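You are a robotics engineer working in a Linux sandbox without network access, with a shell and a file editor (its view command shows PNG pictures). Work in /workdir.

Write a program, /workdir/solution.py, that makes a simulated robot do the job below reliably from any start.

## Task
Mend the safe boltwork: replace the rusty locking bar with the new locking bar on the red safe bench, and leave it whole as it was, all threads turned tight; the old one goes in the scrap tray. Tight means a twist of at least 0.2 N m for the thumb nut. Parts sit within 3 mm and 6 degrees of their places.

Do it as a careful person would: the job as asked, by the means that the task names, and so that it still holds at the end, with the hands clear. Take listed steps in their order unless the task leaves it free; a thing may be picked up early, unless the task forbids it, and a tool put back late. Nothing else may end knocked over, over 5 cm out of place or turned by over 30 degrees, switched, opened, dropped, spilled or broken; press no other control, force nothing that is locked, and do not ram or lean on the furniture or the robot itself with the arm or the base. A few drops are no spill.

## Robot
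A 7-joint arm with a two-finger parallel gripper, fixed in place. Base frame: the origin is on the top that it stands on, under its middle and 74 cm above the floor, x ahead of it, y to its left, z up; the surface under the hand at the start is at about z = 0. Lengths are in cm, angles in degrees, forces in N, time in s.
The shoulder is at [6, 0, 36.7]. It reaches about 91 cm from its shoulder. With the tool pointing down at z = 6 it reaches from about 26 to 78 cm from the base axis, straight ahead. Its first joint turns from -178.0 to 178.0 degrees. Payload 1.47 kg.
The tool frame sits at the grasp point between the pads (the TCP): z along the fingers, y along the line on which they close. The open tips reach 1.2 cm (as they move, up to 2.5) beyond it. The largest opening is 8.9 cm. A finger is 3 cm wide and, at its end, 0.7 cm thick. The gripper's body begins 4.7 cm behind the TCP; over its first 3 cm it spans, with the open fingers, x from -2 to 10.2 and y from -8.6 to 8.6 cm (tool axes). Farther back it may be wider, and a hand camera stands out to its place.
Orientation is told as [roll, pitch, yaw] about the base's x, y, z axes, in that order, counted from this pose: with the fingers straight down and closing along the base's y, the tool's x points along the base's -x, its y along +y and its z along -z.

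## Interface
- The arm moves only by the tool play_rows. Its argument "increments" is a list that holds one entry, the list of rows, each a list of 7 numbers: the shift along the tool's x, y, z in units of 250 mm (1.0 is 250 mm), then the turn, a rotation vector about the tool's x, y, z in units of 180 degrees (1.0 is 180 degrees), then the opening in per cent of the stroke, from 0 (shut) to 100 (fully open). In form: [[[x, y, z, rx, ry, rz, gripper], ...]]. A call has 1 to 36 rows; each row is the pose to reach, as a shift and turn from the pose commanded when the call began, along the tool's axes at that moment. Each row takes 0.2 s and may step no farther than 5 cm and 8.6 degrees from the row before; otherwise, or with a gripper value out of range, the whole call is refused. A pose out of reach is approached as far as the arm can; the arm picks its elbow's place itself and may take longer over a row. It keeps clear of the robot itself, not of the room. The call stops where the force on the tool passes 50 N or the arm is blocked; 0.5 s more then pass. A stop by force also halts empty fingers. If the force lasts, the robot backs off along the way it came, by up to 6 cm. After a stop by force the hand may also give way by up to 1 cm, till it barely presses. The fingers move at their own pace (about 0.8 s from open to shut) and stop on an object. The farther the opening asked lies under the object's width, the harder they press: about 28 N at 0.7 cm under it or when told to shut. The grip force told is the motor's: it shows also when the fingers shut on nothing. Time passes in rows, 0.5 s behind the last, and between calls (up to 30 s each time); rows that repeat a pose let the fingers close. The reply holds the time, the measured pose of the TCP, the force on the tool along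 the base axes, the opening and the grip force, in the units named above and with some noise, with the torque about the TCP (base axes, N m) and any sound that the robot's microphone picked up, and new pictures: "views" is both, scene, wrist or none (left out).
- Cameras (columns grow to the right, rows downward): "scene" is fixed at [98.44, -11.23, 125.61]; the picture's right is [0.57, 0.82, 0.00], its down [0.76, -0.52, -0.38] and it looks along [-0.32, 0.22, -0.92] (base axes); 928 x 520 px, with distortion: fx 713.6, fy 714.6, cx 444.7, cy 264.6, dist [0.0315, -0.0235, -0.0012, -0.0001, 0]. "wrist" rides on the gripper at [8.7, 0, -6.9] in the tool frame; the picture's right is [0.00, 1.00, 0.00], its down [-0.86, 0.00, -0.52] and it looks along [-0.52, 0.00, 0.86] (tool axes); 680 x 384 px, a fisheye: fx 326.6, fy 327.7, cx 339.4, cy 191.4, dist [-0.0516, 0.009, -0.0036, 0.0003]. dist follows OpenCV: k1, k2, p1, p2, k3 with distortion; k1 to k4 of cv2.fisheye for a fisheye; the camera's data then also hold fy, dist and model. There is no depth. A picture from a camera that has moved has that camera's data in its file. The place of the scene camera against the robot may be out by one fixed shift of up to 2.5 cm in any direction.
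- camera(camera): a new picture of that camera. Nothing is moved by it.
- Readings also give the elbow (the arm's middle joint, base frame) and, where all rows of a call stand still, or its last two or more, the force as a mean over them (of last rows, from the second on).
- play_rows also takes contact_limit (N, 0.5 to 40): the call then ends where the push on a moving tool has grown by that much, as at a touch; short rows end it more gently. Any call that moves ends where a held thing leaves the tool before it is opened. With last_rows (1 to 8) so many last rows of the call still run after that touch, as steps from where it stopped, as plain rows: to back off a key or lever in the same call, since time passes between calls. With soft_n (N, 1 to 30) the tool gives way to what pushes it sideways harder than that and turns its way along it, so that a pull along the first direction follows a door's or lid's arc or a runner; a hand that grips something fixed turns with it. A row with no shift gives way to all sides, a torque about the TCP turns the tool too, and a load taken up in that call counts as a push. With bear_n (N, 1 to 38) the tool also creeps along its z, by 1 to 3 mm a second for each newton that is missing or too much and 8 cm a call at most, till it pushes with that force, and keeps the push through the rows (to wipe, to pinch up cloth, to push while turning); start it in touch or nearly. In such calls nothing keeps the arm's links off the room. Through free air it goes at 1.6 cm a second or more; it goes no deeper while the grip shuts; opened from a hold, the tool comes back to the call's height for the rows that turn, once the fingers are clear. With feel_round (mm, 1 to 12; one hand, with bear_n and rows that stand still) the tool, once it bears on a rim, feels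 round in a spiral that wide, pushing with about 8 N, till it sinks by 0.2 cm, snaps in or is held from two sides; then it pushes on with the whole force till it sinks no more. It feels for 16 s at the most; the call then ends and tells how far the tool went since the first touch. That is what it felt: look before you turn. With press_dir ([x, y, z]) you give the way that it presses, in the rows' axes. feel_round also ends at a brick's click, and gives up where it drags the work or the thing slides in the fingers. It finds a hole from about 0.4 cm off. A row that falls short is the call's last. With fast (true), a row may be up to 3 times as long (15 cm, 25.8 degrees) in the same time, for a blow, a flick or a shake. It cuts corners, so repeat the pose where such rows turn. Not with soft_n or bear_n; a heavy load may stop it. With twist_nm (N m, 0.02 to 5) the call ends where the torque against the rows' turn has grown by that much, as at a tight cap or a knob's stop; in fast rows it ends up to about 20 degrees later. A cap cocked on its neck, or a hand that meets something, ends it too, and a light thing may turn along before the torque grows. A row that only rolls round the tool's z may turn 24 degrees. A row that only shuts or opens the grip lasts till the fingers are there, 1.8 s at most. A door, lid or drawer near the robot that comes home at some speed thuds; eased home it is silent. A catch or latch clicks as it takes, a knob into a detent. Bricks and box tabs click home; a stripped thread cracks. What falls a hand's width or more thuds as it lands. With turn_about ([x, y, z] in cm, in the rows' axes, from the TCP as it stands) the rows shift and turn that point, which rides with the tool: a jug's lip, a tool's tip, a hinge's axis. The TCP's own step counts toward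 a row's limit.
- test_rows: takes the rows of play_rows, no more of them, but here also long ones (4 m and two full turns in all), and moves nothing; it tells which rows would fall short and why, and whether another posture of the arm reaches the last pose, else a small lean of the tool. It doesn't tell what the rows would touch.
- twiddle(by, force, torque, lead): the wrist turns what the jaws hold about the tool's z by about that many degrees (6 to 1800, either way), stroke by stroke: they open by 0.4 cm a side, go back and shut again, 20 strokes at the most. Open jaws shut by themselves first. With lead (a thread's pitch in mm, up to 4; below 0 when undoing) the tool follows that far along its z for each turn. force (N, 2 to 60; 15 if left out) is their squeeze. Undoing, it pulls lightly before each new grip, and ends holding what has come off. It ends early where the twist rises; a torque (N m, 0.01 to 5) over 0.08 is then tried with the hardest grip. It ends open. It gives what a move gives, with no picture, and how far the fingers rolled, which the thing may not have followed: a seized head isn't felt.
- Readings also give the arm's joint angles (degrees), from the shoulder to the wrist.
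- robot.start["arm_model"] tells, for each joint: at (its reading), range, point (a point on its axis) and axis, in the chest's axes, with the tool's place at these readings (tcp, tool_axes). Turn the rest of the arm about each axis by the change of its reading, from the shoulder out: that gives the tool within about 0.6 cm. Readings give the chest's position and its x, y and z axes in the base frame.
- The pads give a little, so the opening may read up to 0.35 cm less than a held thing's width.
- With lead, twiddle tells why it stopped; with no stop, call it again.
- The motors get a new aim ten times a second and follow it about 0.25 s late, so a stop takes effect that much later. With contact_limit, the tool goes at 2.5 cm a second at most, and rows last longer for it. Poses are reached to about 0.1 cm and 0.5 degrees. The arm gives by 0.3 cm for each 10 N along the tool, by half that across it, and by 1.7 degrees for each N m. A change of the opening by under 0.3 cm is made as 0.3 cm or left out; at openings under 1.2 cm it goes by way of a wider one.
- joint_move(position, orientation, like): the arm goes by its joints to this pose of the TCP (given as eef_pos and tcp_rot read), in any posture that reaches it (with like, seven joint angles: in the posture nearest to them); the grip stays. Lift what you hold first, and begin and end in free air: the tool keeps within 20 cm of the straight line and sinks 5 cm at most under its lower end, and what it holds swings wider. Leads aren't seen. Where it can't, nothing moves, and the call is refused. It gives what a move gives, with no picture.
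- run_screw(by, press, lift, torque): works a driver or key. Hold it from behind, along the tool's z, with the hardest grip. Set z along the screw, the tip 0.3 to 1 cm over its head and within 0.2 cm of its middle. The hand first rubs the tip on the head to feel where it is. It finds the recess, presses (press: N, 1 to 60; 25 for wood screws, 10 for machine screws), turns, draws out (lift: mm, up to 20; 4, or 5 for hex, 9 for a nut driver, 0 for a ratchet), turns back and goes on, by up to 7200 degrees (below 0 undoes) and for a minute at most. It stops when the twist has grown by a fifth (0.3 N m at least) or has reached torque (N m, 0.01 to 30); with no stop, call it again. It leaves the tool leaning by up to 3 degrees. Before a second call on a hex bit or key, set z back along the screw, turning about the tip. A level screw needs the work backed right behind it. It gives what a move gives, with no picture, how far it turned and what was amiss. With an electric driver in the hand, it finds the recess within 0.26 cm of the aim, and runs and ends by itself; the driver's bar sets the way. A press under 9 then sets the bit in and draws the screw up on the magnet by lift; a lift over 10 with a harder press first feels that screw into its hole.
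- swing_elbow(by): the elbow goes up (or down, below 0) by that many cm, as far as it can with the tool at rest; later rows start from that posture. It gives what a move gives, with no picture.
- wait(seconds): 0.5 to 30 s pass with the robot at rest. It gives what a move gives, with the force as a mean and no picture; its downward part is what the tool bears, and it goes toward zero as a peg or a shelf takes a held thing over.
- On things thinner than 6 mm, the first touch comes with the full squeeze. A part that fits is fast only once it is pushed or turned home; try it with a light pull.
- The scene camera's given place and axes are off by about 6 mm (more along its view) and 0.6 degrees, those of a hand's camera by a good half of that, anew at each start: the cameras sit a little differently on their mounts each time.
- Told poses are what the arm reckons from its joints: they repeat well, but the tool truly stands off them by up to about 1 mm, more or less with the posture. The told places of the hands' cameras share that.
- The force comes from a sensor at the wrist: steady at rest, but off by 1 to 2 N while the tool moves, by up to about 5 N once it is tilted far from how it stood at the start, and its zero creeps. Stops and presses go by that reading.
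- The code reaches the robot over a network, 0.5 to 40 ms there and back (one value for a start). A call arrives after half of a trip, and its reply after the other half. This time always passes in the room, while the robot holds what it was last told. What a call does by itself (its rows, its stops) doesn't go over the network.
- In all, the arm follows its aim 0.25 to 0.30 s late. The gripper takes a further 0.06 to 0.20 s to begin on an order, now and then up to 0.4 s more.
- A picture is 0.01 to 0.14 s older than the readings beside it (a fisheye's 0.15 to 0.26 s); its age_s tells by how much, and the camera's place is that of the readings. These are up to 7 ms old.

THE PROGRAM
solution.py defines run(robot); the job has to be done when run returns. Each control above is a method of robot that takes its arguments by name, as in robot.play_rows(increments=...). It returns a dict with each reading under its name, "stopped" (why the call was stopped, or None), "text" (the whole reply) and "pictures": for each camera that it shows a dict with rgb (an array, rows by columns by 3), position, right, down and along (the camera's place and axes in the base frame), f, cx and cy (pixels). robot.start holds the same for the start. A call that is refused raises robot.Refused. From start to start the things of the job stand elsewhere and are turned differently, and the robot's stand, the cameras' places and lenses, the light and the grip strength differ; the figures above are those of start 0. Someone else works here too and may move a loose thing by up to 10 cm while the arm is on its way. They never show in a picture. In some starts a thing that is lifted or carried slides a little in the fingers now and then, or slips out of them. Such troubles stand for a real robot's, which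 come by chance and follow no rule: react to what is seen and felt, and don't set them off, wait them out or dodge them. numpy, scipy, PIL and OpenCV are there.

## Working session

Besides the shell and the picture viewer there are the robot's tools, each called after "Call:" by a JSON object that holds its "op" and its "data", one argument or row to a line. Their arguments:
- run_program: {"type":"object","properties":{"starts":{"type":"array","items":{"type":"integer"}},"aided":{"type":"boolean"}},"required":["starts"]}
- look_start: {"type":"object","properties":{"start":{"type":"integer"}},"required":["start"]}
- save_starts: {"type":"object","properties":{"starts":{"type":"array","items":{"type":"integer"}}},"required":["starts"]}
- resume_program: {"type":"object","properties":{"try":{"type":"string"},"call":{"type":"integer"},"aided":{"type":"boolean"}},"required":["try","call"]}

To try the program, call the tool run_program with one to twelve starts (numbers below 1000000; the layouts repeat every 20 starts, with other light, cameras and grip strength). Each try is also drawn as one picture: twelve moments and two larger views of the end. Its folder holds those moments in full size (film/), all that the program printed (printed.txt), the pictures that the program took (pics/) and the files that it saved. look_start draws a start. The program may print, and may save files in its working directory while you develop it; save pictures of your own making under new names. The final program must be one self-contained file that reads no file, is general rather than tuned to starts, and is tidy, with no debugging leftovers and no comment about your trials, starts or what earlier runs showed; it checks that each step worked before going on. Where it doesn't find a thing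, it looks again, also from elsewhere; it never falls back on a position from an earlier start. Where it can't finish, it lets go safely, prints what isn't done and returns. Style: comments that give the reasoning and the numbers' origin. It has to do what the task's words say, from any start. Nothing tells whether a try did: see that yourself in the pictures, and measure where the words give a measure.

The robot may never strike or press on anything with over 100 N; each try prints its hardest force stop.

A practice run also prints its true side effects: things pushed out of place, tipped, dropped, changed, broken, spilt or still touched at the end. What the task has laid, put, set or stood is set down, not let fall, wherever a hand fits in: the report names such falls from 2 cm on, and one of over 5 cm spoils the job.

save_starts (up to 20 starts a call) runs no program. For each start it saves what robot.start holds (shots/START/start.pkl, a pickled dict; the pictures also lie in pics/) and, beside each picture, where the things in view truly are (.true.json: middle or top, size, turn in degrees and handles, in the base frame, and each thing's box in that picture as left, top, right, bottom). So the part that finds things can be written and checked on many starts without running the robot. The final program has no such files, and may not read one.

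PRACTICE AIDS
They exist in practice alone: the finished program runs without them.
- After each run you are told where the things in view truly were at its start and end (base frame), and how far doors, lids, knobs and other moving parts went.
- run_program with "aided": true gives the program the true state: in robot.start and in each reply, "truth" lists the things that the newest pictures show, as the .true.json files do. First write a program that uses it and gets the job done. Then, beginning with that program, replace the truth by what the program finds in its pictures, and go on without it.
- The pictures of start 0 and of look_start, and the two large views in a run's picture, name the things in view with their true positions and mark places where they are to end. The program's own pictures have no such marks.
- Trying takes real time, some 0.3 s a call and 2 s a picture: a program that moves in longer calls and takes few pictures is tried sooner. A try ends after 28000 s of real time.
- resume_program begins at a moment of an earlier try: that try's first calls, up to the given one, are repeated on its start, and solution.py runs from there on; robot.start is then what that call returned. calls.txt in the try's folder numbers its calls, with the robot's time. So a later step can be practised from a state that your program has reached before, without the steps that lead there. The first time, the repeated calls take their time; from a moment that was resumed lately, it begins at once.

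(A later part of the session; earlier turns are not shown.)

```bash
cd /workdir && cat src/a_geometry.py src/b_vision.py | head -420
```

```text
"""Mend the safe boltwork: exchange the rusty locking bar for the new one.

The leaflet builds the boltwork up as bars, bolt carrier, guide strap, thumb
nuts.  So nuts, strap and carrier come off and are parked on the bench, the
rusty bar goes to the scrap tray, and the new bar and the parked parts go in.

Every part is found in the hand camera's pictures just before it is gripped,
measured again between the fingers before it is fitted, and looked at once
more after it has been let go.

Units are cm, degrees, N and N m.  A pose is a 4 x 4 matrix.  The case frame
has its origin on the bench under the middle of the guide strap, x along the
bars toward their tips and z up.
"""
import collections
import copy
import functools
import itertools

import cv2
import numpy as np
from scipy import ndimage
from scipy.spatial.transform import Rotation

# ------------------------------------------------------------------ poses

UP = np.array([0.0, 0.0, 1.0])
inv = np.linalg.inv
norm = np.linalg.norm


def pose(position=(0, 0, 0), rotvec=(0, 0, 0)):
    result = np.eye(4)
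    result[:3, :3] = cv2.Rodrigues(np.radians(np.asarray(rotvec, float)))[0]
    result[:3, 3] = position
    return result


def shift(x=0.0, y=0.0, z=0.0):
    return pose((x, y, z))


def turn(x=0.0, y=0.0, z=0.0):
    return pose(rotvec=(x, y, z))


def apply(frame, points):
    return np.asarray(points, float) @ frame[:3, :3].T + frame[:3, 3]


def moved_to(frame, position):
    result = frame.copy()
    result[:3, 3] = position
    return result


def at_height(frame, z):
    return moved_to(frame, (frame[0, 3], frame[1, 3], z))


def rotvec_of(frame):
    return Rotation.from_matrix(frame[:3, :3]).as_rotvec(degrees=True)


def yaw_of(frame):
    return np.degrees(np.arctan2(frame[1, 0], frame[0, 0]))


def tilt_of(frame):
    """The angle between a frame's z axis and the vertical."""
    return np.degrees(np.arccos(np.clip(frame[2, 2], -1, 1)))


def righting(direction):
    """The rotation vector of the least turn that makes a direction point up."""
    axis = np.cross(direction, UP) + (0, 1e-9, 0)  # straight down, any level axis will do
    return axis / norm(axis) * np.degrees(np.arctan2(norm(axis), direction[2]))


def wrap(angle):
    return (angle + 180) % 360 - 180


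def ramp(value, low, high):
    return np.clip((value - low) / (high - low), 0, 1)


class Trouble(Exception):
    """A step has not worked; the message says what was seen or felt."""


# ----------------------------------------------------------------- shapes


def circle(radius, x=0.0, y=0.0, sides=24):
    angles = np.arange(sides) * 2 * np.pi / sides
    return np.c_[x + radius * np.cos(angles), y + radius * np.sin(angles)]


def polygon(corners, step=0.35):
    """An outline in short pieces, since the fisheye bends long edges."""
    corners = np.array(corners, float)
    return np.vstack([np.linspace(a, b, int(np.ceil(norm(b - a) / step)), endpoint=False)
                      for a, b in zip(corners, np.roll(corners, -1, 0))])


def rectangle(x0, x1, y0, y1, step=0.35):
    return polygon([(x0, y0), (x1, y0), (x1, y1), (x0, y1)], step)


class Solid:
    """A body made of prisms, as far as needed to draw it and trace its outline."""

    def __init__(self, colour=None, figure=None, level=0.0):
        self.colour = colour
        self.figure, self.level = figure, level  # its outline from above, and at what height
        self.points = np.zeros((0, 3))
        self.normals = np.zeros((0, 3))
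        self.centres = np.zeros((0, 3))
        self.edges = np.zeros((0, 4), int)  # from, to, own face, face beyond
        self.caps = []                      # the faces that close a prism's ends
        self.patches = []                   # (loops, face of each) that never overlap

    def prism(self, outline, levels, holes=(), frame=np.eye(4), scales=None):
        """Adds an anticlockwise outline drawn out through the given heights."""
        scales = np.ones(len(levels)) if scales is None else scales
        owner, tops, bottoms = {}, [], []

        def face(loops):
            corners = self.points[loops[0]]
            normal = np.cross(corners, np.roll(corners, -1, 0)).sum(0)
            index = len(self.normals)
            self.normals = np.vstack([self.normals, normal / norm(normal)])
            self.centres = np.vstack([self.centres, corners.mean(0)])
            for loop in loops:
                owner.update({edge: index for edge in zip(loop, np.roll(loop, -1))})
            return index

        for ring in [outline] + [hole[::-1] for hole in holes]:
            grid = len(self.points) + np.arange(len(levels) * len(ring)).reshape(len(levels), -1)
            layers = [np.c_[ring * s, np.full(len(ring), z)] for z, s in zip(levels, scales)]
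            self.points = np.vstack([self.points, apply(frame, np.vstack(layers))])
            after = np.roll(grid, -1, 1)
            quads = np.stack([grid[:-1], after[:-1], after[1:], grid[1:]], -1).reshape(-1, 4)
            self.patches.append((quads, [face([quad]) for quad in quads]))
            tops.append(grid[-1])
            bottoms.append(grid[0, ::-1])
        for loops in (tops, bottoms):
            self.caps.append(face(loops))
            self.patches.append((loops, self.caps[-1:] * len(loops)))
        self.edges = np.vstack([self.edges, [(a, b, f, owner[b, a]) for (a, b), f in owner.items()]])
        return self

    def box(self, x0, x1, y0, y1, z0, z1, step=2.0):
        levels = np.linspace(z0, z1, int(np.ceil((z1 - z0) / step)) + 1)
        return self.prism(rectangle(x0, x1, y0, y1, step), levels)

    def shown(self, eye):
        """Which faces show the body's colour to a camera at this place."""
        rays = self.centres - eye[:3, 3]
        rays /= norm(rays, axis=1, keepdims=True)
        facing = np.sum(rays * self.normals, 1)
        return facing < 0, rays - 2 * facing[:, None] * self.normals


# The parts' sizes were measured in rectified pictures of the hand camera.
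# Nut and plates have their origin in their lower face, the carrier's at its
# middle hole; a bar has it on its axis, halfway from the head to the tip.
NUT_RADIUS, NUT_HEIGHT, NUT_MIDDLE, BOSS, PLATE = 1.28, 1.6, 1.0, 0.42, 0.7
STUDS_Y = (-2.5, 2.5)
BAR_HALF, PIN_X = 5.4, -4.4
TRAY_HALF, TRAY_RIM, TRAY_FLOOR, TRAY_WALL = (8.0, 5.0), 2.4, 0.4, 0.4

TEE = polygon([(1.1, -6.2), (1.1, 6.2), (-1.1, 6.2), (-1.1, 1), (-6.2, 1), (-6.2, -1), (-1.1, -1), (-1.1, -6.2)])
OBLONG = rectangle(-1.1, 1.1, -7.2, 7.2)
RIM = rectangle(-TRAY_HALF[0], TRAY_HALF[0], -TRAY_HALF[1], TRAY_HALF[1], 0.6)

NUT = Solid("brass", circle(NUT_RADIUS), NUT_HEIGHT).prism(
    circle(NUT_RADIUS, sides=36), [BOSS, 0.8, 1.2, NUT_HEIGHT], [circle(0.41)]).prism(circle(0.7, sides=12), [0, BOSS])
STRAP = Solid("blue", OBLONG, PLATE).prism(OBLONG, [0, PLATE], [circle(0.5, y=y) for y in STUDS_Y])
CARRIER = Solid("brass", TEE, PLATE).prism(
    TEE, [0, PLATE], [circle(0.52, x, y) for x, y in [(0, -5), (0, 0), (0, 5), (-5.2, 0)]])
TRAY = Solid("red", RIM, TRAY_RIM / 2).prism(RIM, np.linspace(0, TRAY_RIM, 5))


def bar_solid(colour):
    """Square head, round shank with a chamfered tip, and the pin on the head."""
    levels = np.r_[np.linspace(PIN_X + 1, BAR_HALF - 0.3, 15), BAR_HALF]
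    bar = Solid(colour, rectangle(-BAR_HALF, BAR_HALF, -0.7, 0.7), 0.6)
    bar.box(-BAR_HALF, PIN_X + 1, -1, 1, -1, 1, 0.25)
    bar.prism(circle(1.0, sides=40), levels, frame=turn(y=90), scales=[1] * 15 + [0.8])
    return bar.prism(circle(0.4, PIN_X, sides=16), np.linspace(1, 2.3, 6))


NEW_BAR, RUSTY_BAR = bar_solid("steel"), bar_solid("rust")

# Where the parts sit in the case frame.
NUT_SEATS = [shift(0, y, 8.0) for y in STUDS_Y]
STRAP_SEAT = shift(0, 0, 7.3)
CARRIER_SEAT = shift(-7.6, 0, 7.2)
BAR_SEAT = shift(-3.2, 0, 6.2)


def both_sides(x0, x1, y0, y1, z0, z1):
    return [(x0, x1, y0, y1, z0, z1), (x0, x1, -y1, -y0, z0, z1)]


# What stays of the boltwork, as boxes (x0, x1, y0, y1, z0, z1) in the case frame.
CASE_FLOOR, CASE_TOP, PIN_TOP, STUD_TOP = 4.2, 9.6, 8.5, 9.3
CASE_SHELL = [
    (-26.0, 2.4, -9.0, 9.0, 3.3, CASE_FLOOR),         # door plate with its hinges
    *both_sides(-23.7, 1.1, 7.2, 7.8, 4.2, 6.9),      # side walls
    (-23.7, -23.2, -7.8, 7.8, 4.2, 6.9),              # rear wall
    *both_sides(-1.1, 1.1, 1.1, 3.9, 4.2, 7.3),       # front wall, slotted for the bars
    *both_sides(-1.1, 1.1, 6.1, 7.8, 4.2, 7.3),
    (-22.7, -17.8, -4.2, 4.2, 4.2, 7.2),              # lock
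    *both_sides(-3.2, -0.6, 8.4, 10.5, 3.3, 5.7),     # clamps
    *both_sides(-22.2, -19.6, 8.4, 10.5, 3.3, 5.7),
    *both_sides(-3.9, 0.1, 6.0, 10.5, 0, 3.3),        # feet
    *both_sides(-22.9, -18.9, 6.0, 10.5, 0, 3.3),
]
CASE_WORKS = [
    *both_sides(-8.6, 2.2, 4.0, 6.0, 5.7, 6.6),       # outer bars, roughly round
    *both_sides(-8.6, 2.2, 4.5, 5.5, 5.2, 7.2),
    *both_sides(-8.6, -6.6, 4.0, 6.0, 5.2, 7.2),      # their heads and pins
    *both_sides(-8.0, -7.2, 4.6, 5.4, 7.2, PIN_TOP),
    *both_sides(-0.4, 0.4, 2.1, 2.9, 7.3, STUD_TOP),  # studs
    *both_sides(-6.0, -5.4, 1.1, 7.2, 4.2, 5.6),      # notched rib
    (-8.7, -5.4, -6.2, 6.2, 4.2, 5.2),                # bed of the heads
    (-9.2, -8.7, -6.2, 6.2, 4.2, 6.4),                # stop behind the heads
    (-16.9, -11.9, -0.8, 0.8, 4.2, 7.2),              # crank disc and its pin
    (-16.5, -12.3, -2.3, 2.3, 4.2, 7.2),
    (-13.2, -12.4, -0.4, 0.4, 7.2, PIN_TOP),
]
BAR_REST = [
    (9.8, 21.7, -8.1, -4.0, 0, 0.4),                  # the fixture's board for a spare bar
    (10.6, 12.6, -7.1, -5.1, 0.4, 1.1),               # and its two blocks
    (19.4, 21.0, -7.0, -5.3, 0.4, 1.1),
]
CASE = Solid()
for extent in CASE_SHELL:
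    CASE.box(*extent)
CRANK = Solid("brass").prism(circle(2.5, -14.4), [6.0, 7.2])

# One finger with its linkage, from the middle of the pad's front edge.
FINGER = Solid().prism(
    polygon([(0, 0), (7.4, 0), (7.4, 5.3), (6.5, 5.3), (4.3, 1.8), (3.9, 1.3), (1, 1.3), (1, 0.7), (0, 0.7)], 1.0),
    [-1.55, 0, 1.55], frame=turn(y=90))


def off_case(points):
    """How far points, given in the case frame, lie beside the door plate and its feet."""
    return norm(np.maximum(0, np.maximum((-26, -10.5) - points[..., :2], points[..., :2] - (2.4, 10.5))), axis=-1)


def fingertip(width):
    """How far the tips reach past the TCP: 1.2 when open, swinging out on 5.5 cm links."""
    return np.sqrt(5.5 ** 2 - (width / 2 - 0.89) ** 2) - 3.0


# ----------------------------------------------------------------- seeing


class View:
    """One picture with its camera; `hidden` marks pixels that tell nothing."""

    # Log of red and of blue over green for the bench's wood under neutral light.
    WOOD = np.array([0.175, -0.305])

    def __init__(self, picture, wood=WOOD, correction=np.eye(4)):
        self.picture, self.wood = picture, wood
        self.rgb = np.asarray(picture["rgb"], np.float32)
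        self.told = np.eye(4)
        self.told[:3] = np.array([picture[k] for k in ("right", "down", "along", "position")], float).T
        self.camera = self.told @ correction
        self.colours = {}
        self.shades = np.log(cv2.GaussianBlur(self.rgb, (0, 0), 0.9) + 15)  # 15 tames the grain in the dark
        rows, columns = np.indices(self.rgb.shape[:2])
        # The fisheye's image circle is as wide as its picture.
        outside = np.hypot(columns - picture["cx"], rows - picture["cy"]) > picture["cx"] - 6
        self.hidden = outside & (picture.get("model") == "fisheye")

    def pixels(self, local):
        """Columns and rows of points given in the camera's axes (OpenCV's lens models)."""
        lens = self.picture
        k = lens.get("dist", np.zeros(5))
        x, y, z = local[..., 0], local[..., 1], local[..., 2]
        if lens.get("model") == "fisheye":
            radius = np.hypot(x, y) + 1e-9
            angle = np.minimum(np.arctan2(radius, z), 1.9)
            scale = angle * np.polyval([k[3], k[2], k[1], k[0], 1], angle ** 2) / radius
            u, v = x * scale, y * scale
        else:
            x, y = (np.clip(c / np.maximum(z, 1e-3), -1, 1) for c in (x, y))
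            r2 = x * x + y * y
            scale = np.polyval([k[4], k[1], k[0], 1], r2)
            u = x * scale + 2 * k[2] * x * y + k[3] * (r2 + 2 * x * x)
            v = y * scale + k[2] * (r2 + 2 * y * y) + 2 * k[3] * x * y
        return np.stack([lens["cx"] + lens["f"] * u, lens["cy"] + lens.get("fy", lens["f"]) * v], -1)

    def project(self, points):
        return self.pixels(apply(inv(self.camera), points))

    def chroma(self):
        smooth = np.log(cv2.GaussianBlur(self.rgb, (0, 0), 0.7) + 4)
        return smooth[..., [0, 2]] - smooth[..., [1]]

    def bench_chroma(self):
        """The wood's chroma as this camera shows it: the median of what is near the expected one."""
        chroma, wood = self.chroma()[~self.hidden], self.WOOD
        for radius in (0.2, 0.12, 0.08):
            near = chroma[norm(chroma - wood, axis=1) < radius]
            wood = np.median(near, 0) if len(near) else wood
        return wood

    def colour(self, name):
        """How much each pixel looks like a material, from 0 to 1.

        Against the wood, which cancels the camera's cast, the (red, blue)
        chromas are: strap (-.45, .68), brass (.05, -.38), rust (.32, .01),
        tray (.62, .25), steel and paper (-.13, .22).
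        """
        if not self.colours:
            red, blue = np.moveaxis(self.chroma() - np.float32(self.wood), -1, 0)
            lit = ramp(self.rgb.max(-1), 22, 38)
            glare = ramp(self.rgb[..., 1], 235, 250) * ramp(self.rgb[..., 1] - self.rgb[..., 2], 25, 50)
            self.colours.update({
                "blue": ramp(blue - red, 0.55, 0.95) * ramp(blue, 0.3, 0.5),
                "brass": np.maximum(ramp(-blue, 0.08, 0.26) * lit, glare),  # glaring brass is pale yellow
                "rust": ramp(red, 0.08, 0.24) * ramp(blue, 0.2, 0.1) * ramp(blue, -0.25, -0.12),
                "red": ramp(red + blue, 0.35, 0.6) * ramp(red, 0.15, 0.3),
                "steel": ramp(blue - red, 0.07, 0.27) * ramp(blue - red, 0.8, 0.6) * ramp(red, -0.32, -0.24),
                "wood": ramp(np.hypot(red, blue), 0.2, 0.12) * lit,
            })
        return self.colours[name]

    def faces(self, solid, place):
        """The faces that show a solid's colour.  Polished steel is grey only
        where it mirrors what is above; elsewhere it takes the bench's colour."""
        facing, mirrored = solid.shown(inv(place) @ self.camera)
        if solid.colour == "steel":
            return facing & (mirrored @ place[2, :3] > 0.05)
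        return facing

    def mask(self, solid, place, grow=0):
        shown = self.faces(solid, place)
        corners = np.round(self.project(apply(place, solid.points)) * 16).astype(np.int32)
        mask = np.zeros(self.hidden.shape, np.uint8)
        for loops, faces in solid.patches:
            drawn = [corners[loops[i]] for i in np.flatnonzero(shown[faces])]
            if drawn:
                cv2.fillPoly(mask, drawn, 1, shift=4)
        return cv2.dilate(mask, np.ones((2 * grow + 1,) * 2, np.uint8)) > 0

    def behind(self, solid, place, grow=2):
        """The same view, less what this solid covers."""
        view = copy.copy(self)
        view.hidden = self.hidden | self.mask(solid, place, grow)
        return view


def sample(image, pixels, border=0.0):
    pixels = np.asarray(pixels, np.float32)
    grid = pixels if pixels.ndim == 3 else pixels[None]
    values = cv2.remap(np.asarray(image, np.float32), grid, None, cv2.INTER_LINEAR,
                       borderMode=cv2.BORDER_CONSTANT, borderValue=border)
    return values if pixels.ndim == 3 else values[0]


def match_outline(view, solid, place, reach):
    """Looks up to `reach` pixels to either side of a solid's edges for the true ones.

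    Returns points of the solid, the edge's normal at each, and where the
    edge was found along that normal.
    """
    shown = view.faces(solid, place)
    own, beyond = shown[solid.edges[:, 2]], shown[solid.edges[:, 3]]
    # The rim of a nut's or plate's top may differ from the side below it in
    # shade only; such edges join in once the fit is close.
    rims = np.isin(solid.edges[:, 2], solid.caps) & (reach <= 4) & (solid.colour in ("brass", "blue"))
    used = own & (rims | ~beyond)
    edges, rims = solid.edges[used], rims[used]
    if not len(edges):
        return np.zeros((0, 3)), np.zeros((0, 2)), np.zeros(0)
    points = solid.points[edges[:, :2]].mean(1)
    ends = view.project(apply(place, solid.points[edges[:, :2]]))
    along = ends[:, 1] - ends[:, 0]
    normals = np.c_[-along[:, 1], along[:, 0]] / (norm(along, axis=1, keepdims=True) + 1e-9)
    middles = view.project(apply(place, points))

    def profile(image, offsets, border=0.0):
        return sample(image, middles[:, None] + offsets[..., None] * normals[:, None], border)

    within = profile(view.mask(solid, place), np.array([2.0]))[:, 0] > 0.5
    rims &= within
    # The colour's fall over 2 px on either side, in half-pixel steps; nearer falls count more.
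    offsets = np.arange(-reach - 2, reach + 2.1, 0.5)
    fall = cv2.filter2D(profile(view.colour(solid.colour), offsets), -1,
                        np.float32([[1, 1, 1, 1, 0, -1, -1, -1, -1]]) / 4)[:, 4:-4]
    raw = profile(view.rgb, offsets)
    fall[rims] = norm(raw[rims, 2:-6] - raw[rims, 6:-2], axis=-1) / 50
    fall *= profile(view.hidden, offsets[4:-4], 1.0) < 0.01
    best = np.argmax(fall * np.exp(-0.5 * (offsets[4:-4] / reach) ** 2), 1)
    found = offsets[4:-4][best]
    good = (fall[np.arange(len(best)), best] > 0.25) & (np.abs(found) < reach)
    good &= (rims | ~within) & (sample(view.hidden, middles, 1.0) < 0.01)

    # Colour ratios pull an edge toward its darker side, so the last word goes
    # to the place where the raw pixels are halfway between the two sides.
    raw = profile(view.rgb, found[:, None] + np.arange(-2.5, 2.6, 0.5))
    contrast = raw[:, :1] - raw[:, -1:]
    inside = np.sum((raw - raw[:, -1:]) * contrast, -1) / (np.sum(contrast ** 2, -1) + 1)
    found = found + 0.5 * np.clip(inside, 0, 1).sum(1) - 2.75
    return points[good], normals[good], (np.sum(middles * normals, 1) + found)[good]


def fit_outlines(scene, spread, reaches):
    """Robust least squares of outlines onto edges, with a shrinking search.

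    scene(x) lists (view, its camera, solid, its place) for the parameters x,
```

```bash
cd /workdir && sed -n 158,373p src/b_vision.py
```

```text
def fit_outlines(scene, spread, reaches):
    """Robust least squares of outlines onto edges, with a shrinking search.

    scene(x) lists (view, its camera, solid, its place) for the parameters x,
    which are expected to be zero, give or take `spread`.
    """
    spread = np.asarray(spread, float)
    x = np.zeros(len(spread))
    for reach in reaches:
        matches = []
        for view, camera, solid, place in scene(x):
            view.camera = camera
            matches.append(match_outline(view, solid, place, reach))

        def misses(at):
            return np.concatenate([
                np.sum(view.pixels(apply(inv(camera) @ place, points)) * normals, 1) - found
                for (view, camera, _, place), (points, normals, found) in zip(scene(at), matches)])

        miss = misses(x)
        slopes = np.stack([(misses(x + 0.01 * step) - miss) / 0.01 for step in np.diag(spread)], 1)
        change = np.zeros(len(x))
        for _ in range(6):
            # Cauchy weights; neighbouring points err alike, so each counts as good to 2 px only.
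            weights = 0.25 / (1 + ((miss + slopes @ change) / (0.3 * reach)) ** 2)
            change = -np.linalg.solve((slopes.T * weights) @ slopes + np.eye(len(x)),
                                      (slopes.T * weights) @ miss + x / spread)
        x = x + change * spread
    return x


def fit_pose(views, solid, guess, spread, reaches=(8, 6, 4, 3, 2), axes=np.eye(4)):
    """Refines a solid's pose.  `spread` says how far it may have shifted along
    and turned about the given axes, the turns being about its own origin."""
    pivot = moved_to(axes, guess[:3, 3])

    def place(x):
        return pivot @ pose(x[:3], x[3:]) @ inv(pivot) @ guess

    return place(fit_outlines(lambda x: [(v, v.camera, solid, place(x)) for v in views], spread, reaches))


def likeness(views, solid, place):
    """The share of a solid's colour inside its outline less that just outside: 1 at best."""
    inner, outer = [], []
    for view in views:
        colour, body = view.colour(solid.colour), view.mask(solid, place)
        inner.append(colour[body & ~view.hidden])
        outer.append(colour[view.mask(solid, place, 4) & ~body & ~view.hidden])
    inner, outer = np.concatenate(inner), np.concatenate(outer)
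    return float(inner.mean() - outer.mean()) if min(len(inner), len(outer)) > 30 else 0.0


def edge_strength(view, solid, places):
    """How well a solid's edges fall on a picture's, whatever the colours, at each of many similar places.

    A right place scores 0.35 to 0.55, a wrong one 0.2 to 0.3.
    """
    facing, _ = solid.shown(inv(places[len(places) // 2]) @ view.camera)
    own, beyond = solid.edges[:, 2:].T
    crease = (np.sum(solid.normals[own] * solid.normals[beyond], 1) < 0.9) & (own < beyond)
    corners = solid.points[solid.edges[facing[own] & (crease | ~facing[beyond]), :2]]
    ends = view.pixels(np.float32([apply(place, corners.reshape(-1, 3)) for place in inv(view.camera) @ places]))
    middles, along = (ends[:, 1::2] + ends[:, ::2]) / 2, ends[:, 1::2] - ends[:, ::2]
    along *= 1.2 / (norm(along, axis=-1, keepdims=True) + 1e-9)  # edges are blurred over some 2 px
    across, lengthwise = (norm(sample(view.shades, middles + step) - sample(view.shades, middles - step), axis=-1)
                          for step in (along[..., ::-1] * (-1, 1), along))
    contrast = np.maximum(across - lengthwise, 0)
    hidden = sample(view.hidden, middles, 1.0)
    return np.mean((1 - hidden) * contrast / (contrast + 0.15) + hidden * 0.2, 1)


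def roughness(view, place, spots):
    """By what share a flat face's shade at these spots departs from an even slope; infinite if they are hidden."""
    pixels = view.project(apply(place, spots))
    shown = sample(view.hidden, pixels, 1.0) < 0.01
    if shown.mean() < 0.7:
        return np.inf
    shades = sample(view.shades, pixels[shown])
    slope = np.c_[spots[shown, :2], np.ones(len(shades))]
    return np.std(shades - slope @ np.linalg.lstsq(slope, shades, rcond=None)[0])


class Plan:
    """A level rectangle in some frame, onto which views are rectified."""

    def __init__(self, frame, x_range, y_range, cell):
        self.frame, self.cell = frame, cell
        self.xs, self.ys = np.arange(*x_range, cell), np.arange(*y_range, cell)
        self.grid = np.stack(np.meshgrid(self.xs, self.ys), -1)

    def layers(self, views, colours, z):
        """Each colour's mean over the views that show a cell, and how many do."""
        points = apply(self.frame, np.dstack([self.grid, np.full(self.grid.shape[:2], z)]))
        sums, count = np.zeros((len(colours),) + points.shape[:2], np.float32), 0
        for view in views:
            pixels = view.project(points)
            seen = sample(view.hidden, pixels, 1.0) < 0.01
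            sums += [sample(view.colour(name), pixels) * seen for name in colours]
            count = count + seen
        return np.float32(sums / np.maximum(count, 1)), count

    def stencil(self, outlines, yaw, border):
        """The outlines filled, or else a border so wide round them, as a kernel that takes a mean."""
        half = int((norm(np.vstack(outlines), axis=1).max() + border) / self.cell) + 1
        image = np.zeros((2 * half + 1,) * 2, np.uint8)
        for outline in outlines:
            corners = outline @ turn(z=yaw)[:2, :2].T / self.cell + half
            cv2.fillPoly(image, [np.round(corners * 16).astype(np.int32)], 1, shift=4)
        if border:
            image = (image == 0) & (self.distance_to(image > 0) <= border)
        return np.float32(image) / image.sum()

    def cells(self, points):
        return (apply(inv(self.frame), points)[..., :2] - self.grid[0, 0]) / self.cell

    def read(self, layer, points):
        return sample(layer, self.cells(points))

    def covered(self, points):
        """The cells under the points' hull."""
        image = np.zeros(self.grid.shape[:2], np.uint8)
        return cv2.fillConvexPoly(image, cv2.convexHull(np.int32(np.round(self.cells(points)))), 1) > 0

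    def distance_to(self, cells):
        return cv2.distanceTransform(np.uint8(~cells), cv2.DIST_L2, 5) * self.cell

    def search(self, terms, yaws, count=1):
        """The best places for a pattern, as (score, pose), at least 3 cm apart.

        Each term is (layer, outlines, border, weight): the layer's mean under that stencil counts so much.
        """
        best = np.full(self.grid.shape[:2], -np.inf)
        best_yaw = np.zeros(best.shape)
        for yaw in yaws:
            score = sum(weight * cv2.filter2D(layer, -1, self.stencil(outlines, yaw, border))
                        for layer, outlines, border, weight in terms)
            best_yaw[score > best] = yaw
            best = np.maximum(best, score)
        found = []
        for _ in range(count):
            cell = np.unravel_index(np.argmax(best), best.shape)
            found.append((float(best[cell]), self.frame @ pose((*self.grid[cell], 0), (0, 0, best_yaw[cell]))))
            best[norm(self.grid - self.grid[cell], axis=-1) < 3] = -np.inf
        return found


def find_case(view):
    """The case's rough pose from the blue strap with the brass T behind it, or None."""
    plan = Plan(np.eye(4), (-60, 95), (-95, 95), 0.4)
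    (blue, brass), _ = plan.layers([view], ["blue", "brass"], STRAP_SEAT[2, 3] + PLATE)
    strap_ends = [rectangle(-0.8, 0.8, 4.2, 7), rectangle(-0.8, 0.8, -7, -4.2)]
    tee = [rectangle(-8.4, -6.8, -6, 6), rectangle(-16, -8, -0.8, 0.8)]
    gaps = [rectangle(-5.8, -2.5, -6, 6), rectangle(-16, -10, 3.5, 6), rectangle(-16, -10, -6, -3.5)]
    score, case = plan.search([(blue, strap_ends, 0, 0.5), (brass, tee, 0, 0.5), (blue + brass, gaps, 0, -1)],
                              range(0, 360, 5))[0]
    return case if score > 0.5 else None


def sightings(views, solid, plan):
    """Rough poses at which a solid may lie flat on the bench."""
    height = -solid.points[:, 2].min()
    (layer,), count = plan.layers(views, [solid.colour], height + solid.level)
    layer[count == 0] = 0.2  # what is hidden speaks neither for a place nor against it
    found = plan.search([(layer, [solid.figure], 0, 1), (layer, [solid.figure], 1.5, -1)],
                        [0] if solid is NUT else range(0, 360 if solid is CARRIER else 180, 6), 3)
    return [at_height(place, height) for score, place in found if score > 0.2]


def leanings(views, colour, points, area):
    """Rough poses of a thing that may lean any way: a random search for
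    poses that put all its points where the views agree on its colour."""
    plan = Plan(area.frame, area.xs[[0, -1]], area.ys[[0, -1]], 0.5)
    layers = [plan.layers(views, [colour], z) for z in np.arange(0, 13, plan.cell)]
    space = np.array([np.where(count > 1, layer ** 2, 0.2) for (layer,), count in layers]).T
    seeds = np.argwhere(space > 0.5)
    if not len(seeds):
        return []
    random = np.random.default_rng(0)
    middle = points.mean(0)
    spokes = (random.permutation(points)[:60] - middle) / plan.cell
    centres, attitudes = random.choice(seeds, 8000), Rotation.random(8000, random)
    for scatter, keep in zip(np.geomspace(1, 0.15, 12), [100] + [1] * 11):
        cells = attitudes.as_matrix() @ spokes.T + centres[..., None]
        scores = ndimage.map_coordinates(space, cells.swapaxes(0, 1), order=1).mean(1)
        # The best hundred of the first draw then climb each by itself, with 30 trials a round.
        best = np.argsort(-scores)[:keep] if keep > 1 else np.arange(100) * 30 + scores.reshape(100, 30).argmax(1)
        best = best[np.argsort(-scores[best])]
        parents, steps = np.repeat(best, 30), random.normal(0, scatter, (3000, 6)) * (np.arange(3000) % 30 > 0)[:, None]
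        centres = centres[parents] + 1.5 * steps[:, :3]
        attitudes = Rotation.from_rotvec(15 * steps[:, 3:], degrees=True) * attitudes[parents]
    found = []
    for score, centre, rotvec in zip(scores[best], centres[::30], attitudes[::30].as_rotvec(degrees=True)):
        place = plan.frame @ shift(*plan.grid[0, 0]) @ pose(centre * plan.cell, rotvec) @ shift(*-middle)
        if score > 0.35 and all(norm(apply(place, middle) - apply(other, middle)) > 1 for other in found):
            found.append(place)
    return found[:3]


def calibrate(views, case):
    """Fits the case's pose and the hand camera's true place on its mount together.

    The two can be told apart because the views are turned and tilted against each other.
    """
    seated = [(STRAP, STRAP_SEAT), (CARRIER, CARRIER_SEAT)] + [(NUT, seat) for seat in NUT_SEATS]

    def unpack(x):
        return case @ pose(x[:3], (0, 0, x[3])), pose(x[4:7], x[7:])

    def scene(x):
        frame, correction = unpack(x)
        return [(view, view.told @ correction, solid, frame @ seat) for view in views for solid, seat in seated]

    # The mount is said to be off by some 3.5 mm and 0.35 degrees.
    return unpack(fit_outlines(scene, [1, 1, 0.02, 3] + [0.4] * 3 + [0.5] * 3, (20, 14, 9, 6, 4, 3, 2, 2)))
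```

```bash
cd /workdir && cat src/c_hand.py
```

```text
# ----------------------------------------------------------------- moving

STROKE = 8.9
SHOULDER = np.array([6.0, 0.0, 36.7])
DOWN = turn(x=180)              # fingers down, the camera on the +x side
TRAVEL_HEIGHT = CASE_TOP + 2.0  # for the lowest point of the empty hand
CARRYING_HEIGHT = 3.8           # clears a bar's pin, wherever on the bench someone has put it
TOUCH = 4.0                     # twice the force sensor's error while the tool moves


def bearing(position):
    return np.degrees(np.arctan2(position[1] - SHOULDER[1], position[0] - SHOULDER[0]))


def tool_pose(position, swing, lean=(0, 0, 0)):
    """The tool with its camera swung round from the side away from the robot, then leant."""
    return pose(position, lean) @ turn(z=bearing(position) + swing) @ DOWN


def swing_and_lean(tool):
    lean = -righting(-tool[:3, 2])
    return wrap(yaw_of(pose(rotvec=-lean) @ tool) - bearing(tool[:3, 3])), lean


def reachable(tool):
    """By the arm's model the sixth joint lies 24.7 behind the TCP and 7.6 off the
    tool's axis, at most 64.9 from the shoulder; the seventh turns 175 either way,
    of which a leant tool uses up some."""
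    wrist = apply(tool, (0, 0, -24.7)) - SHOULDER
    along = wrist @ tool[:3, 2]
    stretch = np.hypot(along, norm(wrist - along * tool[:3, 2]) - 7.6)
    swing, lean = swing_and_lean(tool)
    return 26 < stretch < 64.0 and abs(swing) < 168 - norm(lean) / 2


def within_reach(tool, pivot):
    """A tool pose leant about a point, outward or inward, only as far as reach demands."""
    outward = apply(turn(z=bearing(pivot)), (0, -1, 0))
    for angle in sorted(range(-40, 62, 2), key=abs):
        leant = pose(pivot, angle * outward) @ shift(*-pivot) @ tool
        if reachable(leant):
            return leant
    raise Trouble("a place is out of the arm's reach")


def viewpoint(point, swing, distance, pitch, aside):
    """The tool pose that shows a point mid-picture, or so far aside."""
    in_view = shift(8.7 - 0.52 * distance, aside, -6.9 + 0.86 * distance)  # the camera's place and axis
    return within_reach(tool_pose(point, swing) @ turn(y=pitch) @ inv(in_view), point)


def cloud(boxes, step):
    """Points that fill boxes, no farther apart than a step."""
    def ticks(low, high):
        return np.linspace(low, high, int(np.ceil((high - low) / step)) + 1)

    return np.array([point for box in boxes
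                     for point in itertools.product(ticks(*box[:2]), ticks(*box[2:4]), ticks(*box[4:]))])


@functools.lru_cache(maxsize=None)
def hand_points(width):
    """The hand's bulk in the tool's axes, as traced in side views by the scene camera."""
    half, tip = width / 2, fingertip(width)
    fingers = (both_sides(-1.5, 1.5, half, half + 0.7, tip - 1, tip)
               + both_sides(-1.5, 1.5, half + 1.25, half + 1.25, tip - 4, tip - 1))
    knuckle = [np.interp(width, (0, 2, 3.4, STROKE), values)
               for values in ((5.2, 6.2, 6.9, 8.8), (-3.6, -4.2, -4.7, -6.9))]
    links = [(x, side * y, z) for y, z in np.linspace((half + 1.7, tip - 4.6), knuckle, 10)
             for x in (-0.9, 0, 0.9) for side in (-1, 1)]
    body = [(-2.6, 2.6, -5.2, 5.2, -4.7, -4.7), (-5.6, -3.0, -1.7, 1.7, -12, -8.2),
            (3.0, 11.2, -1.3, 1.3, -10, -6.6), *both_sides(0, 0, knuckle[0], knuckle[0], -9, knuckle[1])]
    wrist = [(x, y, z) for x, y in circle(4.5, sides=12) for z in (-8, -11, -15, -20, -25)]
    return np.vstack([cloud(fingers, 0.5), links, cloud(body, 1.4), wrist])


class Hand:
    """The arm's controls in terms of poses.

    Rows count from the commanded pose but are worked out from the measured
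    one, so each move also makes up for what the last one fell short by.
    """

    def __init__(self, robot):
        self.robot = robot
        self.reading = robot.start
        self.opening = min(self.width, STROKE)
        self.load = None
        self.wood, self.correction = View.WOOD, np.eye(4)

    @property
    def width(self):
        return self.reading["width"]

    @property
    def tool(self):
        told = Rotation.from_euler("xyz", self.reading["tcp_rot"], degrees=True)
        return pose(self.reading["eef_pos"], told.as_rotvec(degrees=True)) @ turn(y=180)

    @property
    def attitude(self):
        """The tool's swing and lean; near a half turn, the last joint tells which way it has swung."""
        swing, lean = swing_and_lean(self.tool)
        last_joint = self.reading["joint angles"][6]
        return wrap(swing + last_joint) - last_joint, lean

    @property
    def twisted(self):
        """Whether the shoulder has turned inside out, as it may when the upper arm passes the vertical."""
        return abs(self.reading["joint angles"][2]) > 100

    def bulk(self):
        """Points of the hand and of what it holds, in the tool's axes."""
        points = hand_points(round(self.width, 1))
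        return np.vstack([points, apply(self.load.held, self.load.points)]) if self.load else points

    def call(self, control, **arguments):
        """Runs one of the robot's controls and returns why it stopped, if it did."""
        try:
            self.reading = getattr(self.robot, control)(**arguments)
        except self.robot.Refused as refusal:
            raise Trouble(f"{control} was refused: {refusal}") from None
        part = self.load
        if part:
            part.place = self.tool @ part.held
            if self.width < 0.3:  # less than any part's thickness
                self.load = None
                raise Trouble(f"the {part.name} has left the fingers")
        return self.reading["stopped"] or ""

    def move(self, *targets, step=4.0, **options):
        """Goes from pose to pose in straight lines; two rows at rest let the arm, 0.3 s late, catch up."""
        path = [self.tool]
        for target in targets:
            start, change = path[-1], inv(path[-1]) @ target
            count = int(max(norm(change[:3, 3]) / step, norm(rotvec_of(change)) / 7.5)) + 1
            path += [start @ pose(change[:3, 3] * share, rotvec_of(change) * share)
                     for share in np.arange(1, count + 1) / count]
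        for first in range(1, len(path), 20):  # so many steps stay under a half turn
            changes = inv(self.tool) @ np.array(path[first:first + 20])
            rows = [np.r_[change[:3, 3] / 25, rotvec_of(change) / 180, 100 * self.opening / STROKE].tolist()
                    for change in changes]
            stopped = self.call("play_rows", increments=[rows + rows[-1:] * 2], **options)
            if stopped:
                return stopped
        return ""

    def reach(self, target, limit=TOUCH):
        """Goes in a straight line on which nothing should be met."""
        for _ in range(2):  # after a press, the first move starts from too deep
            stopped = self.move(target, step=0.5, contact_limit=limit)
            if norm((self.tool - target)[:3, 3]) < 0.4:
                return
            if stopped:
                break
        raise Trouble("the hand was stopped short of its aim")

    def touch_down(self, depth):
        """Sinks at 1 cm a second, which adds at most 8 N while a stop takes effect; tells if it touched."""
        return bool(self.move(shift(z=-depth) @ self.tool, step=0.2, contact_limit=TOUCH))

    def jaws(self, opening):
        self.opening = min(opening, STROKE)
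        if abs(self.opening - self.width) > 0.15:
            self.move(self.tool)

    def release(self, opening):
        self.load = None
        self.jaws(opening)

    def look(self):
        view = View(self.robot.camera(camera="wrist")["pictures"]["wrist"], self.wood, self.correction)
        for side in (0, 180):
            view = view.behind(FINGER, self.tool @ turn(z=side) @ shift(0, self.width / 2, fingertip(self.width)))
        return view

    def unfold(self, target):
        """Goes by the joints into the plain elbow-up posture."""
        told = Rotation.from_matrix((target @ turn(y=180))[:3, :3]).as_euler("xyz", degrees=True)
        posture = [float(bearing(target[:3, 3])), 10, 0, 100, 0, 80, float(-swing_and_lean(target)[0])]
        if self.call("joint_move", position=target[:3, 3].tolist(), orientation=told.tolist(), like=posture):
            raise Trouble("the arm was stopped while changing its posture")
        self.keep_elbow_up()

    def keep_elbow_up(self):
        """Left to itself the elbow wanders sideways, toward the leaflet and the first joint's stop."""
        ahead = bearing(apply(self.tool, (0, 0, -24.7)))
        if abs(apply(turn(z=-ahead), self.reading["elbow"] - SHOULDER)[1]) > 5:
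            self.call("swing_elbow", by=25)

    def cross(self, target, raised):
        """Goes to above the target, with each pose on the way lifted clear by `raised`.

        The swing is changed evenly, so the last joint never runs into its stop.
        """
        start, target = self.tool, raised(target)
        (swing, lean), (end_swing, end_lean) = self.attitude, swing_and_lean(target)
        turning = abs(end_swing - swing + wrap(bearing(target[:3, 3]) - bearing(start[:3, 3])))
        stride = 2 if self.load else 3
        count = int(max(norm((target - start)[:3, 3]) / stride, (turning + norm(end_lean - lean)) / 7)) + 1
        states = np.linspace(np.r_[start[:3, 3], swing, lean], np.r_[target[:3, 3], end_swing, end_lean], count + 1)
        stopped = self.move(*[raised(tool_pose(state[:3], state[3], state[4:])) for state in states[1:]])
        if stopped or norm((self.tool - target)[:3, 3]) > 1.5:
            raise Trouble("the arm didn't get to where it was sent")
        self.keep_elbow_up()
```

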